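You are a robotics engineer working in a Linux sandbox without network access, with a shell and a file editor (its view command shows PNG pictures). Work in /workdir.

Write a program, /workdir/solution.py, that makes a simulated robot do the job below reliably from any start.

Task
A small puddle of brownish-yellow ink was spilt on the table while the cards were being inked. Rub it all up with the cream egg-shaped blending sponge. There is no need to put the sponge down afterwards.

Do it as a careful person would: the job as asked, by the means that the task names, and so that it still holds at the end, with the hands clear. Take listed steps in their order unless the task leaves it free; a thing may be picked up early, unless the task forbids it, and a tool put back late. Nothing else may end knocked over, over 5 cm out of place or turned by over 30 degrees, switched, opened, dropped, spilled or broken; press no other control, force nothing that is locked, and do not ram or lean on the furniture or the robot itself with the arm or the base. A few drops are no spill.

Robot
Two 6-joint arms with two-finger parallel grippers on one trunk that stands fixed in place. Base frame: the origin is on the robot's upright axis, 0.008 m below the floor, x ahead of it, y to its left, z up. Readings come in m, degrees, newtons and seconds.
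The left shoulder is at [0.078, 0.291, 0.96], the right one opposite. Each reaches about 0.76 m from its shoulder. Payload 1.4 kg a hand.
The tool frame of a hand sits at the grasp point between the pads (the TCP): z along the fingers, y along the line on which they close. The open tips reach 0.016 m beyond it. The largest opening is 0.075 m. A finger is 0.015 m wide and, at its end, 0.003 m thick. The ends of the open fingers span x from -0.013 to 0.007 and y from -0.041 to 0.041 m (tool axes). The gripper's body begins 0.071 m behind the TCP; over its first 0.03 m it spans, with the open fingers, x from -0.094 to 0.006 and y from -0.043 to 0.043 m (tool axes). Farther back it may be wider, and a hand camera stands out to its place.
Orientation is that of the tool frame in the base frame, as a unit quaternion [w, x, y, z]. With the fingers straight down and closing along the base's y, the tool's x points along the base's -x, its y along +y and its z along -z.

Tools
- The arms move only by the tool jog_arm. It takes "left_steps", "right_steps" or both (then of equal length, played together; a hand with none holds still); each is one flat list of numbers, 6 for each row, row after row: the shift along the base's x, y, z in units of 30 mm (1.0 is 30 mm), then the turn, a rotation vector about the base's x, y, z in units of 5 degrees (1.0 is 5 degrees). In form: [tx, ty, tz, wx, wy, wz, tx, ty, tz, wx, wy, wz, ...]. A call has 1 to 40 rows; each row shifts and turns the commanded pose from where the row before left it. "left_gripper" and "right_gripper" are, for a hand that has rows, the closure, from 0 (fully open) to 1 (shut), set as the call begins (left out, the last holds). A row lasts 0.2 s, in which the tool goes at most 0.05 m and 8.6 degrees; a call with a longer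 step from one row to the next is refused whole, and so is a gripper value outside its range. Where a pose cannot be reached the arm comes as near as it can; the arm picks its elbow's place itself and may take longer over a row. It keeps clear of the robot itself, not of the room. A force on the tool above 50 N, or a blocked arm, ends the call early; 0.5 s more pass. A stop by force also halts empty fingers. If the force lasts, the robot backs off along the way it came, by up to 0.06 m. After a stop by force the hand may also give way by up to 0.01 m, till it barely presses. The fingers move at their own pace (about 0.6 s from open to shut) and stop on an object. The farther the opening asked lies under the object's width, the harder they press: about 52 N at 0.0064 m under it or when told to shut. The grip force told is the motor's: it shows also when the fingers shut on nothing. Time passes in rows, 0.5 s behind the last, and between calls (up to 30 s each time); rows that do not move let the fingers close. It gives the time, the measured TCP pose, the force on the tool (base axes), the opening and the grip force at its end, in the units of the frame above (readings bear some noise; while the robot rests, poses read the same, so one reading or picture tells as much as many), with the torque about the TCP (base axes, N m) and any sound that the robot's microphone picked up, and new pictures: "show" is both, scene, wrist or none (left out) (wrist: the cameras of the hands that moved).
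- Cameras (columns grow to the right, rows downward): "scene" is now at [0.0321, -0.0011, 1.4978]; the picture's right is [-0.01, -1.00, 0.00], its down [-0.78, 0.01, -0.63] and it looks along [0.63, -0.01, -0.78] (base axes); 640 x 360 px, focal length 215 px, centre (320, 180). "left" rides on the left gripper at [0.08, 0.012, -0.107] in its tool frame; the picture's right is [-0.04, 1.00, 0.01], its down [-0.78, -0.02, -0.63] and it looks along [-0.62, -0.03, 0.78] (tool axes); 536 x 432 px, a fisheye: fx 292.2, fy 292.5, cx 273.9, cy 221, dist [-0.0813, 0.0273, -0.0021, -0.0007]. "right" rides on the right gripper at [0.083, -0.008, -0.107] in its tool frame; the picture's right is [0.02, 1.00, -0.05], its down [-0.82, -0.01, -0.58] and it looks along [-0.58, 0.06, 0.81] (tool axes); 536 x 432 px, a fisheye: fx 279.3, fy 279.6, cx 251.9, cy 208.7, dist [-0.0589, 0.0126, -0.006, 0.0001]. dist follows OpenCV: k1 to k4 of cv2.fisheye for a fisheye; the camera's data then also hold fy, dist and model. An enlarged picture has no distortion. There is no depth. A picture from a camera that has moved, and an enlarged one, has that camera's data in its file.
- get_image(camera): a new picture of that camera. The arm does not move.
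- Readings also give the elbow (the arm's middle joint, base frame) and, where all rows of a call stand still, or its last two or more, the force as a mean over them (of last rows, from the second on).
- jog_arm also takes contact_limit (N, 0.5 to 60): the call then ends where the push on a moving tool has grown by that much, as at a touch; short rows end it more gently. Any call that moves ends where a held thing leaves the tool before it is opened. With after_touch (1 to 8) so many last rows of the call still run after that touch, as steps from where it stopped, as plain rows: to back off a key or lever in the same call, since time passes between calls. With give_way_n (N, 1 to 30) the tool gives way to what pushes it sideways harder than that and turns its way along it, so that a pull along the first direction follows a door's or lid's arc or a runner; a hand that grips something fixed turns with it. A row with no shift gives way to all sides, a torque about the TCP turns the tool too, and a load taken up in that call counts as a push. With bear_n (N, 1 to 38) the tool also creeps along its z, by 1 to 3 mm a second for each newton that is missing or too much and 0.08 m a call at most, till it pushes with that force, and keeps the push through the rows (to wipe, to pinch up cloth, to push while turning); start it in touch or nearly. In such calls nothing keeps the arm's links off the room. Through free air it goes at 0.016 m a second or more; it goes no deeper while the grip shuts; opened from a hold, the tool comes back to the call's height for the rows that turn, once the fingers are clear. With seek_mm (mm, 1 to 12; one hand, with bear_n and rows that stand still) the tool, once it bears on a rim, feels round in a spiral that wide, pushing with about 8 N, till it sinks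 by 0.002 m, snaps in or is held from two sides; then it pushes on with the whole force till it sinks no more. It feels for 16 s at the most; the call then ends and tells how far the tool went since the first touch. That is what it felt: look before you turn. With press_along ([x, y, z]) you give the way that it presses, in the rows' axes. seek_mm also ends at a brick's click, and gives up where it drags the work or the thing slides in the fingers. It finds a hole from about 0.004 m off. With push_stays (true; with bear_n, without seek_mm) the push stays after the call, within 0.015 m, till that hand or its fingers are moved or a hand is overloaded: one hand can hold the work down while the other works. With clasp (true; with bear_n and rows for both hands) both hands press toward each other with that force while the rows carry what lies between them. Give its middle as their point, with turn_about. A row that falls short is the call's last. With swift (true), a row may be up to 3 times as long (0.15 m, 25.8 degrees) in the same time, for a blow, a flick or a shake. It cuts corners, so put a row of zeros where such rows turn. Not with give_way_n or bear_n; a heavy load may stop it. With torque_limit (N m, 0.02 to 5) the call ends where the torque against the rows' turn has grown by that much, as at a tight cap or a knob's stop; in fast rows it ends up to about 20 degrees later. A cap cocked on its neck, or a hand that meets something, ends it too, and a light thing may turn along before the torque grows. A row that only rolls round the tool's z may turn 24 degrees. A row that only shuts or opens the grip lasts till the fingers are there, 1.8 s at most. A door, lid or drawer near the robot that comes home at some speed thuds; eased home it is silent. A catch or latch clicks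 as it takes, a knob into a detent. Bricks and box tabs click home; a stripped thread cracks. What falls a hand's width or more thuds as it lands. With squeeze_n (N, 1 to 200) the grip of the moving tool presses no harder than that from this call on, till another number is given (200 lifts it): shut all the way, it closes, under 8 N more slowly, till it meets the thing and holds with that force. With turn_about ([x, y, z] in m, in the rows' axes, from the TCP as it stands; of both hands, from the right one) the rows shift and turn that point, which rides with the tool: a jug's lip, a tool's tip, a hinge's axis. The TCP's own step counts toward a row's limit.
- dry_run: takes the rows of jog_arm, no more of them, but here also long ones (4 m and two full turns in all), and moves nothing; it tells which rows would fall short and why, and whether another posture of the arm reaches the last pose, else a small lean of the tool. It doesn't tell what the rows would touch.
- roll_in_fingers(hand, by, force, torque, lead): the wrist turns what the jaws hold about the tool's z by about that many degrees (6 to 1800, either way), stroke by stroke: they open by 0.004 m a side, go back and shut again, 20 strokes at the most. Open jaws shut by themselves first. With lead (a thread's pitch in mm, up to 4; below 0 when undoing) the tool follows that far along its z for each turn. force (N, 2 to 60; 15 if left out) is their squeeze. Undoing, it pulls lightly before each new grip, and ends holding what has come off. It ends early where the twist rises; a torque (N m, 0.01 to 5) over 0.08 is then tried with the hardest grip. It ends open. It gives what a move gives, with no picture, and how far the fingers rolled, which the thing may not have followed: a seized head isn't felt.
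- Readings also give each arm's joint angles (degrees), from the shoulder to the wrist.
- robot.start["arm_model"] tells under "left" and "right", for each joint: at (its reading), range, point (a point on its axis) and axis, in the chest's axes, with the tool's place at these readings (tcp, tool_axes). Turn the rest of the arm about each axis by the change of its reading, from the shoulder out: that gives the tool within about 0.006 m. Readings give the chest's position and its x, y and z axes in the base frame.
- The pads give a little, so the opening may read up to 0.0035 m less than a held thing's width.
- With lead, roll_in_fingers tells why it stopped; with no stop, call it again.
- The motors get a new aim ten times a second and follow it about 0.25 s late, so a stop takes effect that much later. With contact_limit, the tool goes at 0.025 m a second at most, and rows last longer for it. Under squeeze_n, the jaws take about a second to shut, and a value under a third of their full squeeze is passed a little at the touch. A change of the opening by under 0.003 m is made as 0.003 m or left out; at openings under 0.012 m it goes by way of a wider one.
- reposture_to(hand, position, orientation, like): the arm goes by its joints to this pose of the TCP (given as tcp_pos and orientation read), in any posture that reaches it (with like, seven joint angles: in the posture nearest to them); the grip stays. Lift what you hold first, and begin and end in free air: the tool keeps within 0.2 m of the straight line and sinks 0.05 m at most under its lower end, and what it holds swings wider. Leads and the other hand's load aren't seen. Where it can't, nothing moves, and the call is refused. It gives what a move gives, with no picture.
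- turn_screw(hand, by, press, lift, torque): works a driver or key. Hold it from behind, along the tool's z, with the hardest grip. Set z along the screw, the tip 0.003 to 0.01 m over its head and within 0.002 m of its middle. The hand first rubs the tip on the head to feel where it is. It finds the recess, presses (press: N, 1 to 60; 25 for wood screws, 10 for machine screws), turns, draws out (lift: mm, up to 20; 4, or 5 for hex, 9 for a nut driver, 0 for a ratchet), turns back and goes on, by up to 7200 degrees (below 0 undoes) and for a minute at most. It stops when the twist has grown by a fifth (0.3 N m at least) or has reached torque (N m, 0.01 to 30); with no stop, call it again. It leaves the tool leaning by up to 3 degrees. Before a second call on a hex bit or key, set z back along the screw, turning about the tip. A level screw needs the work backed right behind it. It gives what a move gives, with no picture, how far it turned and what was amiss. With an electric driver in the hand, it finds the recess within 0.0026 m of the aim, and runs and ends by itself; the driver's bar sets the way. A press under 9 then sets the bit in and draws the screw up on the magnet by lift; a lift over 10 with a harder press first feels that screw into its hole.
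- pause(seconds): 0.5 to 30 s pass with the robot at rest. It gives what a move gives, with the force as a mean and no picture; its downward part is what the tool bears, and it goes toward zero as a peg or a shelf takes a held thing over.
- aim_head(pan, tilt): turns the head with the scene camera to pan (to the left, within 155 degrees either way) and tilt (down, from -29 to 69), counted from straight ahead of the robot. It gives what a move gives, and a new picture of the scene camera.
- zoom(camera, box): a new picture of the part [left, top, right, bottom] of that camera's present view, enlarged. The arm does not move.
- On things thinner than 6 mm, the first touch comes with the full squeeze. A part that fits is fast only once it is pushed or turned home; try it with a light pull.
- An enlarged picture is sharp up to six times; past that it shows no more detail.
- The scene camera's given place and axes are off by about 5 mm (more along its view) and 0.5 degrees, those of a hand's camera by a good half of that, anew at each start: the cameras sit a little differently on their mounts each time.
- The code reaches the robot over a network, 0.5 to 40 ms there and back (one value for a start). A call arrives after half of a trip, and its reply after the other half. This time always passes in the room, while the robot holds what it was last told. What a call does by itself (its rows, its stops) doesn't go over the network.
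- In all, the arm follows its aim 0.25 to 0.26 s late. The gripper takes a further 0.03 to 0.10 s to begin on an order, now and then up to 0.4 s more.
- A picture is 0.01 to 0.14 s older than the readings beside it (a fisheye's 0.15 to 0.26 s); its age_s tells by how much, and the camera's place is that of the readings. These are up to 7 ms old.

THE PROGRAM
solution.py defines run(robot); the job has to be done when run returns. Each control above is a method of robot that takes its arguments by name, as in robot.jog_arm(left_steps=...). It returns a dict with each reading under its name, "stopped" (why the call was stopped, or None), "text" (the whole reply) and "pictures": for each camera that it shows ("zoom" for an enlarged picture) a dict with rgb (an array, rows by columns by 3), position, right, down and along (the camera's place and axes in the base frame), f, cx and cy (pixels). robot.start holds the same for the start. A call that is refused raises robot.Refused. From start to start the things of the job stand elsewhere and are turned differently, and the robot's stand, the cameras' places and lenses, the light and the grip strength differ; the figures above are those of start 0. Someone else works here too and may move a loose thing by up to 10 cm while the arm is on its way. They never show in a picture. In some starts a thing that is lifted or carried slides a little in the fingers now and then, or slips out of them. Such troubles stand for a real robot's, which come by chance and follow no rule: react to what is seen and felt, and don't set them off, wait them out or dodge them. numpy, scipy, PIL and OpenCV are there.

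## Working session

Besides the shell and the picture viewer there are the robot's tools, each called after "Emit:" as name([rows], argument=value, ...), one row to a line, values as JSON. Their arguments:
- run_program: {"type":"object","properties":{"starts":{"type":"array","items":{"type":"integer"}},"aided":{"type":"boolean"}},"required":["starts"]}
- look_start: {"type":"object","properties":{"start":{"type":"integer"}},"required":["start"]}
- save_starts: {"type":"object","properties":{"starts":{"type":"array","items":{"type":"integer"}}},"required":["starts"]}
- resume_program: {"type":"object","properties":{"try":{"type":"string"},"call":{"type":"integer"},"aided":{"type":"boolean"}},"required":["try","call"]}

Start 0 reads:
clock: 0.0
left_tcp_pos: [0.2908, 0.1613, 1.0258]
left_orientation: [0.0, 0.003, 1.0, -0.005]
left_wrist_force: [-0.3, 0.5, 1.4]
left_wrist_torque: [-0.03, -0.02, -0.01]
left_gripper_width: 0.075
left_grip_force: 0.0
left_joint angles: [26.5, 8.3, 0.0, 85.1, 86.2, 89.5, 26.3]
left_elbow: [0.1121, 0.2742, 1.2211]
right_tcp_pos: [0.2578, -0.0919, 1.0255]
right_orientation: [0.003, -0.001, 1.0, 0.0]
right_wrist_force: [-0.3, 0.4, 0.5]
right_wrist_torque: [-0.03, 0.01, 0.0]
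right_gripper_width: 0.075
right_grip_force: 0.1
right_joint angles: [40.8, 11.0, 0.0, 82.1, 86.7, 90.2, 40.7]
right_elbow: [0.1131, -0.2539, 1.2191]
chest position: [0.0, 0.0, 0.96]
chest axes: [[1.0, -0.0003, 0.0], [0.0003, 1.0, 0.0], [0.0, 0.0, 1.0]]
head pan, tilt: [-0.8, 51.2]
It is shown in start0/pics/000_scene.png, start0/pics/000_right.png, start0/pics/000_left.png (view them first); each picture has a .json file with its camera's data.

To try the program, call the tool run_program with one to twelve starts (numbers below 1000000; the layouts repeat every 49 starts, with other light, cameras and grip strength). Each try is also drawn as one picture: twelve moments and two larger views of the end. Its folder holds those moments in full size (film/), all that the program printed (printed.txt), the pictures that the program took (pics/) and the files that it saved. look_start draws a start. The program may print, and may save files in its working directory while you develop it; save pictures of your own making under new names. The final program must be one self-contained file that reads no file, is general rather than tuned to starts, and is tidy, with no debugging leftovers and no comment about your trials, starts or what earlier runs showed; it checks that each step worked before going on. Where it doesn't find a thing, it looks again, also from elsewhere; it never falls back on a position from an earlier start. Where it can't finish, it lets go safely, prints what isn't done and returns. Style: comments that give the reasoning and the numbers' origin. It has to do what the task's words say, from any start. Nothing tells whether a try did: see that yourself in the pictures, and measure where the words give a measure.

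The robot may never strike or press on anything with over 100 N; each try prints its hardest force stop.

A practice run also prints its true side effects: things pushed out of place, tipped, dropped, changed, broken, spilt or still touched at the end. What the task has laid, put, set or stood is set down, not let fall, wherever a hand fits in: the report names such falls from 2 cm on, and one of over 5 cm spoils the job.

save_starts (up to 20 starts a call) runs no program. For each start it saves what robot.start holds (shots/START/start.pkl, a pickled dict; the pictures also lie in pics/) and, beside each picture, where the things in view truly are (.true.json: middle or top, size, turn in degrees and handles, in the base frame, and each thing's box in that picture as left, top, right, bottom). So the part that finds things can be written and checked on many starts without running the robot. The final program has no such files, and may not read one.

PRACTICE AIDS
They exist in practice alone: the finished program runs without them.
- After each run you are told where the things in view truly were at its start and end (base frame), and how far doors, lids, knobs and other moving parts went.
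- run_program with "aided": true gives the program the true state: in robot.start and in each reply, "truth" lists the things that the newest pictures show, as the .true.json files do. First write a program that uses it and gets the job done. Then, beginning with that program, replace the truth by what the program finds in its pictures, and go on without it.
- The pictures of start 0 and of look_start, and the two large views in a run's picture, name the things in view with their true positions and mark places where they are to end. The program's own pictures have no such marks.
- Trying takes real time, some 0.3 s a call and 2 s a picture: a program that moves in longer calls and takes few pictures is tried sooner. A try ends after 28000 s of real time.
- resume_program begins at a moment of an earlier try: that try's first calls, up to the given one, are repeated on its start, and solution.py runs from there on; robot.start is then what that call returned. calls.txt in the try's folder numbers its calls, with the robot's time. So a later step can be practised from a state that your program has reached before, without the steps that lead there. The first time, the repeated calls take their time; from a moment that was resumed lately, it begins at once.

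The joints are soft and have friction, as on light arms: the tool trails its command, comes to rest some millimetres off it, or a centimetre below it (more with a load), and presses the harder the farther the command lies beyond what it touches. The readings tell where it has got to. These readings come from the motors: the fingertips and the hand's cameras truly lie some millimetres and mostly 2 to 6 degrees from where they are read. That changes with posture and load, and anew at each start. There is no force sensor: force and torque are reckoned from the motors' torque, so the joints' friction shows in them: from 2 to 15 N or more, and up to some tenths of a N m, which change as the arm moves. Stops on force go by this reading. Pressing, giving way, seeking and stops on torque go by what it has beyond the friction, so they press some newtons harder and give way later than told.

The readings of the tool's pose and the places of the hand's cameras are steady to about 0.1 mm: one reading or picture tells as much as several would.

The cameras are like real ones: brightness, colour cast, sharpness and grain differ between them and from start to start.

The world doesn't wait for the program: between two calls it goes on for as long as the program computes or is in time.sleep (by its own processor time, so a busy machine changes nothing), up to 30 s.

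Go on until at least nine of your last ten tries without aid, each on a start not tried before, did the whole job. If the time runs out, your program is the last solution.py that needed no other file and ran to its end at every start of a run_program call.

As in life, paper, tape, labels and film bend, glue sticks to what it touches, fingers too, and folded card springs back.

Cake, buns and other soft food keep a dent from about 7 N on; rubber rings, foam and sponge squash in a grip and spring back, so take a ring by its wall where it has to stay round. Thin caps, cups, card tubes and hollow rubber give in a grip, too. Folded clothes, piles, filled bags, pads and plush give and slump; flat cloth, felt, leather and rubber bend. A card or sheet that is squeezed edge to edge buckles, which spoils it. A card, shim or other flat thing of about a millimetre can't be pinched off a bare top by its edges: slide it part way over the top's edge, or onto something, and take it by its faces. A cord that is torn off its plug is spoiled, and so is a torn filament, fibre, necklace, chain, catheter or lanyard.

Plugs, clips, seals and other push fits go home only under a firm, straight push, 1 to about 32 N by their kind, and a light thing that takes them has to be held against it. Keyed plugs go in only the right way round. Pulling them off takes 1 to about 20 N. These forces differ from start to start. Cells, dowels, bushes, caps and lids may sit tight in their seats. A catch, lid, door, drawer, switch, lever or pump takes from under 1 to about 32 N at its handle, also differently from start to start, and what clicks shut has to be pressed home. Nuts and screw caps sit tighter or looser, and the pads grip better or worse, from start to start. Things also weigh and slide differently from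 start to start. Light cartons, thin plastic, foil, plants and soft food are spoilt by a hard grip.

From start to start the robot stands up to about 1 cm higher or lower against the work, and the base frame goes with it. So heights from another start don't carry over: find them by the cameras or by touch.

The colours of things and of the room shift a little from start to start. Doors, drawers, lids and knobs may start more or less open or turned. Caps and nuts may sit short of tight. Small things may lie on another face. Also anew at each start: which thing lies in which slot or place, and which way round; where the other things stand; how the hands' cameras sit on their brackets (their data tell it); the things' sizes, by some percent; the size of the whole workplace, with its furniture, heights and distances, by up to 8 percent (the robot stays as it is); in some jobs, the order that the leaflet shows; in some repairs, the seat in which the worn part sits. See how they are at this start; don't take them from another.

```bash
cd /workdir; ls -laR . | head -50; cat start0/pics/*.json; nproc; python3 -c "import cv2,scipy,numpy;print(cv2.__version__,scipy.__version__,numpy.__version__)"
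```

```text
.:
total 16
drwxr-xr-x  4 agent agent 4096 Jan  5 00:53 .
drwxr-xr-x 22 root  root  4096 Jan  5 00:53 ..
drwxr-xr-x  2 agent agent 4096 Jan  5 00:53 pics
drwxr-xr-x  3 agent agent 4096 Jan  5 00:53 start0

./pics:
total 8
drwxr-xr-x 2 agent agent 4096 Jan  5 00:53 .
drwxr-xr-x 4 agent agent 4096 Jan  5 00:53 ..

./start0:
total 12
drwxr-xr-x 3 agent agent 4096 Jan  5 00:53 .
drwxr-xr-x 4 agent agent 4096 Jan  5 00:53 ..
drwxr-xr-x 2 agent agent 4096 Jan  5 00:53 pics

./start0/pics:
total 984
drwxr-xr-x 2 agent agent   4096 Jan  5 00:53 .
drwxr-xr-x 3 agent agent   4096 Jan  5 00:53 ..
-rw-r--r-- 1 agent agent    278 Jan  1  1970 000_left.json
-rw-r--r-- 1 agent agent 275065 Jan  1  1970 000_left.png
-rw-r--r-- 1 agent agent    275 Jan  1  1970 000_right.json
-rw-r--r-- 1 agent agent 337611 Jan  1  1970 000_right.png
-rw-r--r-- 1 agent agent    200 Jan  1  1970 000_scene.json
-rw-r--r-- 1 agent agent 365212 Jan  1  1970 000_scene.png
{"position": [0.2115, 0.1751, 1.1336], "right": [0.0442, 0.9988, -0.0252], "down": [0.7799, -0.0188, 0.6257], "along": [0.6244, -0.0474, -0.7796], "f": 292.2, "cx": 273.9, "cy": 221.0, "fy": 292.5, "dist": [-0.0813, 0.0273, -0.0021, -0.0007], "model": "fisheye", "age_s": 0.238}{"position": [0.1737, -0.0992, 1.1325], "right": [-0.0259, 0.9984, 0.0517], "down": [0.8128, -0.009, 0.5826], "along": [0.5821, 0.0571, -0.8112], "f": 279.3, "cx": 251.9, "cy": 208.7, "fy": 279.6, "dist": [-0.0589, 0.0126, -0.006, 0.0001], "model": "fisheye", "age_s": 0.227}{"position": [0.0321, -0.0011, 1.4978], "right": [-0.0135, -0.9999, 0.0], "down": [-0.7791, 0.0105, -0.6268], "along": [0.6267, -0.0084, -0.7792], "f": 214.7, "cx": 320.0, "cy": 180.0, "age_s": 0.027}2
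4.12.0 1.16.1 2.3.5
```

View /workdir/start0/pics/000_scene.png

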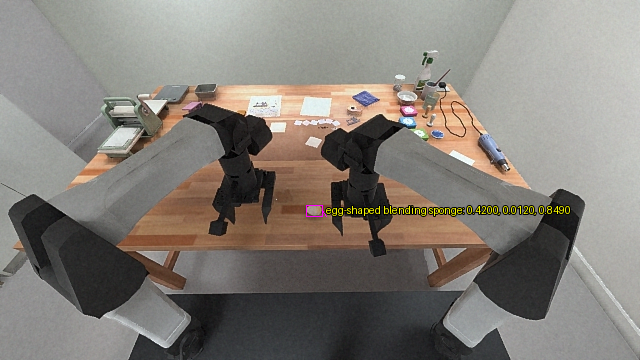

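View /workdir/start0/pics/000_right.png

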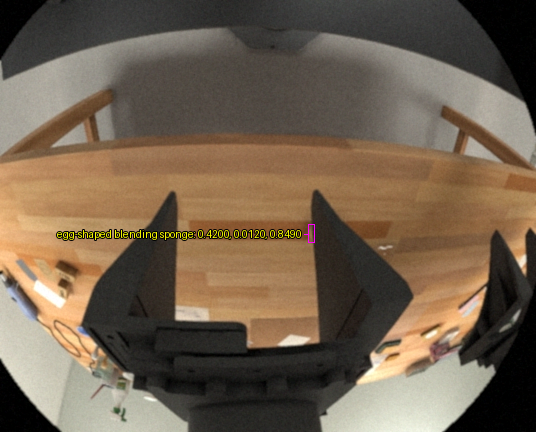

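View /workdir/start0/pics/000_left.png

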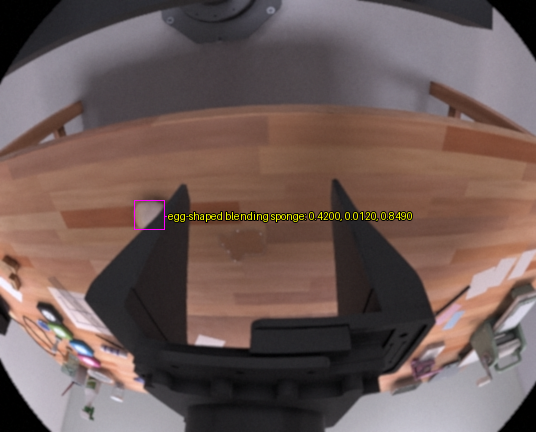

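Emit:
save_starts(starts=[0,1,2,3,4,5,6,7,8,9,10,11,12,13,14,15,16,17,18,19])

```text
shots/0: start.pkl, pics/000_scene.true.json, pics/000_right.true.json, pics/000_left.true.json
shots/1: start.pkl, pics/000_scene.true.json, pics/000_right.true.json, pics/000_left.true.json
shots/2: start.pkl, pics/000_scene.true.json, pics/000_right.true.json, pics/000_left.true.json
shots/3: start.pkl, pics/000_scene.true.json, pics/000_right.true.json, pics/000_left.true.json
shots/4: start.pkl, pics/000_scene.true.json, pics/000_right.true.json, pics/000_left.true.json
shots/5: start.pkl, pics/000_scene.true.json, pics/000_right.true.json, pics/000_left.true.json
shots/6: start.pkl, pics/000_scene.true.json, pics/000_right.true.json, pics/000_left.true.json
shots/7: start.pkl, pics/000_scene.true.json, pics/000_right.true.json, pics/000_left.true.json
shots/8: start.pkl, pics/000_scene.true.json, pics/000_right.true.json, pics/000_left.true.json
shots/9: start.pkl, pics/000_scene.true.json, pics/000_right.true.json, pics/000_left.true.json
shots/10: start.pkl, pics/000_scene.true.json, pics/000_right.true.json, pics/000_left.true.json
shots/11: start.pkl, pics/000_scene.true.json, pics/000_right.true.json, pics/000_left.true.json
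shots/12: start.pkl, pics/000_scene.true.json, pics/000_right.true.json, pics/000_left.true.json
shots/13: start.pkl, pics/000_scene.true.json, pics/000_right.true.json, pics/000_left.true.json
shots/14: start.pkl, pics/000_scene.true.json, pics/000_right.true.json, pics/000_left.true.json
shots/15: start.pkl, pics/000_scene.true.json, pics/000_right.true.json, pics/000_left.true.json
shots/16: start.pkl, pics/000_scene.true.json, pics/000_right.true.json, pics/000_left.true.json
shots/17: start.pkl, pics/000_scene.true.json, pics/000_right.true.json, pics/000_left.true.json
shots/18: start.pkl, pics/000_scene.true.json, pics/000_right.true.json, pics/000_left.true.json
shots/19: start.pkl, pics/000_scene.true.json, pics/000_right.true.json, pics/000_left.true.json
```

```bash
cd /workdir; ls shots/0 shots/0/pics; cat shots/0/pics/*.true.json; python3 -c "
import pickle
d=pickle.load(open('shots/0/start.pkl','rb'))
for k,v in d.items():
    if k!='pictures': print(k,':',v)
for k,v in d['pictures'].items(): print(k,{a:(b if a!='rgb' else b.shape) for a,b in v.items()})
"
```

```text
shots/0:
pics
start.pkl

shots/0/pics:
000_left.json
000_left.png
000_left.true.json
000_right.json
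000_right.png
000_right.true.json
000_scene.json
000_scene.png
000_scene.true.json
{"time_s": 0.0, "things": [{"name": "egg-shaped blending sponge", "centre": [0.42, 0.012, 0.849], "corners": [[0.435, 0.03, 0.85], [0.416, 0.038, 0.845], [0.403, -0.003, 0.852], [0.427, -0.01, 0.85]], "top_z": 0.869, "box": [134, 200, 164, 229]}]}{"time_s": 0.0, "things": [{"name": "egg-shaped blending sponge", "centre": [0.42, 0.012, 0.849], "corners": [[0.435, 0.03, 0.85], [0.416, 0.038, 0.845], [0.403, -0.003, 0.852], [0.427, -0.01, 0.85]], "top_z": 0.869, "box": [308, 224, 314, 242]}]}{"time_s": 0.0, "things": [{"name": "egg-shaped blending sponge", "centre": [0.42, 0.012, 0.849], "corners": [[0.435, 0.03, 0.85], [0.416, 0.038, 0.845], [0.403, -0.003, 0.852], [0.427, -0.01, 0.85]], "top_z": 0.869, "box": [306, 205, 322, 216]}]}stopped : None
text : clock: 0.0
left_tcp_pos: [0.2908, 0.1613, 1.0258]
left_orientation: [0.0, 0.003, 1.0, -0.005]
left_wrist_force: [-0.3, 0.5, 1.4]
left_wrist_torque: [-0.03, -0.02, -0.01]
left_gripper_width: 0.075
left_grip_force: 0.0
left_joint angles: [26.5, 8.3, 0.0, 85.1, 86.2, 89.5, 26.3]
left_elbow: [0.1121, 0.2742, 1.2211]
right_tcp_pos: [0.2578, -0.0919, 1.0255]
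right_orientation: [0.003, -0.001, 1.0, 0.0]
right_wrist_force: [-0.3, 0.4, 0.5]
right_wrist_torque: [-0.03, 0.01, 0.0]
right_gripper_width: 0.075
right_grip_force: 0.1
right_joint angles: [40.8, 11.0, 0.0, 82.1, 86.7, 90.2, 40.7]
right_elbow: [0.1131, -0.2539, 1.2191]
chest position: [0.0, 0.0, 0.96]
chest axes: [[1.0, -0.0003, 0.0], [0.0003, 1.0, 0.0], [0.0, 0.0, 1.0]]
head pan, tilt: [-0.8, 51.2]
clock : 0.0
left_tcp_pos : [0.2908, 0.1613, 1.0258]
left_orientation : [0.0, 0.003, 1.0, -0.005]
left_wrist_force : [-0.3, 0.5, 1.4]
left_wrist_torque : [-0.03, -0.02, -0.01]
left_gripper_width : 0.075
left_grip_force : 0.0
left_joint angles : [26.5, 8.3, 0.0, 85.1, 86.2, 89.5, 26.3]
left_elbow : [0.1121, 0.2742, 1.2211]
right_tcp_pos : [0.2578, -0.0919, 1.0255]
right_orientation : [0.003, -0.001, 1.0, 0.0]
right_wrist_force : [-0.3, 0.4, 0.5]
right_wrist_torque : [-0.03, 0.01, 0.0]
right_gripper_width : 0.075
right_grip_force : 0.1
right_joint angles : [40.8, 11.0, 0.0, 82.1, 86.7, 90.2, 40.7]
right_elbow : [0.1131, -0.2539, 1.2191]
chest position : [0.0, 0.0, 0.96]
chest axes : [[1.0, -0.0003, 0.0], [0.0003, 1.0, 0.0], [0.0, 0.0, 1.0]]
head pan, tilt : [-0.8, 51.2]
arm_model : {'left': {'at': [26.51, 8.35, 0.0, 85.15, 86.21, 89.46, 26.28], 'range': [[-148.0, 173.0], [-88.0, 118.0], [0.0, 0.0], [2.0, 175.0], [-88.0, 88.0], [2.0, 178.0], [-118.0, 118.0]], 'point': [[0.06, 0.3, -0.0409], [0.0779, 0.291, 0.0], [0.0779, 0.291, 0.0], [0.1122, 0.2739, 0.2612], [0.3343, 0.1632, 0.3062], [0.37, 0.1454, 0.2324], [0.3346, 0.1626, 0.1969]], 'axis': [[0.0, 0.0, -1.0], [0.4464, 0.8948, 0.0], [0.0, 0.0, 0.0], [0.4464, 0.8948, 0.0], [0.4464, 0.8948, 0.0], [0.8948, -0.4464, 0.0051], [-0.0004, 0.0108, 0.9999]], 'slides': [False, False, False, False, False, False, False], 'tcp': [0.2907, 0.1614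, 0.0659], 'tool_axes': [[-1.0, 0.0041, -0.0004], [0.0041, 0.9999, -0.0108], [0.0004, -0.0108, -0.9999]]}, 'right': {'at': [40.82, 10.98, 0.0, 82.08, 86.74, 90.16, 40.7], 'range': [[-148.0, 173.0], [-88.0, 118.0], [0.0, 0.0], [2.0, 175.0], [-88.0, 88.0], [2.0, 178.0], [-118.0, 118.0]], 'point': [[0.06, -0.3, -0.0409], [0.0751, -0.2869, 0.0], [0.0751, -0.2869, 0.0], [0.1132, -0.254, 0.2592], [0.3008, -0.092, 0.306], [0.3309, -0.066, 0.2321], [0.3011, -0.0919, 0.1967]], 'axis': [[0.0, 0.0, 1.0], [-0.6537, 0.7568, 0.0], [0.0, 0.0, 0.0], [-0.6537, 0.7568, 0.0], [-0.6537, 0.7568, 0.0], [-0.7568, -0.6537, -0.0034], [0.0044, 0.0001, -1.0]], 'slides': [False, False, False, False, False, False, False], 'tcp': [0.2577, -0.0919, 0.0655], 'tool_axes': [[-1.0, -0.002, -0.0044], [-0.002, 1.0, 0.0001], [0.0044, 0.0001, -1.0]]}}
scene {'position': array([ 3.2100e-02, -1.1000e-03,  1.4978e+00]), 'right': array([-0.0135, -0.9999,  0.    ]), 'down': array([-0.7791,  0.0105, -0.6268]), 'along': array([ 0.6267, -0.0084, -0.7792]), 'f': 214.7, 'cx': 320.0, 'cy': 180.0, 'age_s': 0.027, 'rgb': (360, 640, 3)}
right {'position': array([ 0.1737, -0.0992,  1.1325]), 'right': array([-0.0259,  0.9984,  0.0517]), 'down': array([ 0.8128, -0.009 ,  0.5826]), 'along': array([ 0.5821,  0.0571, -0.8112]), 'f': 279.3, 'cx': 251.9, 'cy': 208.7, 'fy': 279.6, 'dist': array([-0.0589,  0.0126, -0.006 ,  0.0001]), 'model': 'fisheye', 'age_s': 0.227, 'rgb': (432, 536, 3)}
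left {'position': array([0.2115, 0.1751, 1.1336]), 'right': array([ 0.0442,  0.9988, -0.0252]), 'down': array([ 0.7799, -0.0188,  0.6257]), 'along': array([ 0.6244, -0.0474, -0.7796]), 'f': 292.2, 'cx': 273.9, 'cy': 221.0, 'fy': 292.5, 'dist': array([-0.0813,  0.0273, -0.0021, -0.0007]), 'model': 'fisheye', 'age_s': 0.238, 'rgb': (432, 536, 3)}
```

Emit:
save_starts(starts=[20,21,22,23,24,25,26,27,28,29,30,31,32,33,34,35,36,37,38,39])

```text
shots/20: start.pkl, pics/000_scene.true.json, pics/000_right.true.json, pics/000_left.true.json
shots/21: start.pkl, pics/000_scene.true.json, pics/000_right.true.json, pics/000_left.true.json
shots/22: start.pkl, pics/000_scene.true.json, pics/000_right.true.json, pics/000_left.true.json
shots/23: start.pkl, pics/000_scene.true.json, pics/000_right.true.json, pics/000_left.true.json
shots/24: start.pkl, pics/000_scene.true.json, pics/000_right.true.json, pics/000_left.true.json
shots/25: start.pkl, pics/000_scene.true.json, pics/000_right.true.json, pics/000_left.true.json
shots/26: start.pkl, pics/000_scene.true.json, pics/000_right.true.json, pics/000_left.true.json
shots/27: start.pkl, pics/000_scene.true.json, pics/000_right.true.json, pics/000_left.true.json
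shots/28: start.pkl, pics/000_scene.true.json, pics/000_right.true.json, pics/000_left.true.json
shots/29: start.pkl, pics/000_scene.true.json, pics/000_right.true.json, pics/000_left.true.json
shots/30: start.pkl, pics/000_scene.true.json, pics/000_right.true.json, pics/000_left.true.json
shots/31: start.pkl, pics/000_scene.true.json, pics/000_right.true.json, pics/000_left.true.json
shots/32: start.pkl, pics/000_scene.true.json, pics/000_right.true.json, pics/000_left.true.json
shots/33: start.pkl, pics/000_scene.true.json, pics/000_right.true.json, pics/000_left.true.json
shots/34: start.pkl, pics/000_scene.true.json, pics/000_right.true.json, pics/000_left.true.json
shots/35: start.pkl, pics/000_scene.true.json, pics/000_right.true.json, pics/000_left.true.json
shots/36: start.pkl, pics/000_scene.true.json, pics/000_right.true.json, pics/000_left.true.json
shots/37: start.pkl, pics/000_scene.true.json, pics/000_right.true.json, pics/000_left.true.json
shots/38: start.pkl, pics/000_scene.true.json, pics/000_right.true.json, pics/000_left.true.json
shots/39: start.pkl, pics/000_scene.true.json, pics/000_right.true.json, pics/000_left.true.json
```

```bash
cd /workdir; mkdir -p dev; cat > dev/mont.py <<'E'
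import pickle,sys,json,numpy as np,cv2
def load(s): return pickle.load(open(f'/workdir/shots/{s}/start.pkl','rb'))
if __name__=='__main__':
    for s in range(40):
        d=load(s)
        t=json.load(open(f'shots/{s}/pics/000_scene.true.json'))['things']
        for c in ['left','right']:
            if not t: t=json.load(open(f'shots/{s}/pics/000_{c}.true.json'))['things']
        print(s,[(x['name'][:5],x['centre'],x['top_z'],x['corners']) for x in t],d['left_tcp_pos'],d['right_tcp_pos'],d['head pan, tilt'])
    for k in range(3):
        ims=[load(s)['pictures']['scene']['rgb'] for s in range(1+k*9,10+k*9)]
        m=np.vstack([np.hstack(ims[i*3:i*3+3]) for i in range(3)])
        cv2.imwrite(f'dev/m{k}.png',m[...,::-1])
E
python3 dev/mont.py
```

```text
0 [('egg-s', [0.42, 0.012, 0.849], 0.869, [[0.435, 0.03, 0.85], [0.416, 0.038, 0.845], [0.403, -0.003, 0.852], [0.427, -0.01, 0.85]])] [0.2908, 0.1613, 1.0258] [0.2578, -0.0919, 1.0255] [-0.8, 51.2]Traceback (most recent call last):
  File "/workdir/dev/mont.py", line 9, in <module>
    print(s,[(x['name'][:5],x['centre'],x['top_z'],x['corners']) for x in t],d['left_tcp_pos'],d['right_tcp_pos'],d['head pan, tilt'])
                                        ~^^^^^^^^^
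KeyError: 'top_z'
```

View /workdir/dev/m0.png

```text
The path /workdir/dev/m0.png does not exist. Please provide a valid path.
```

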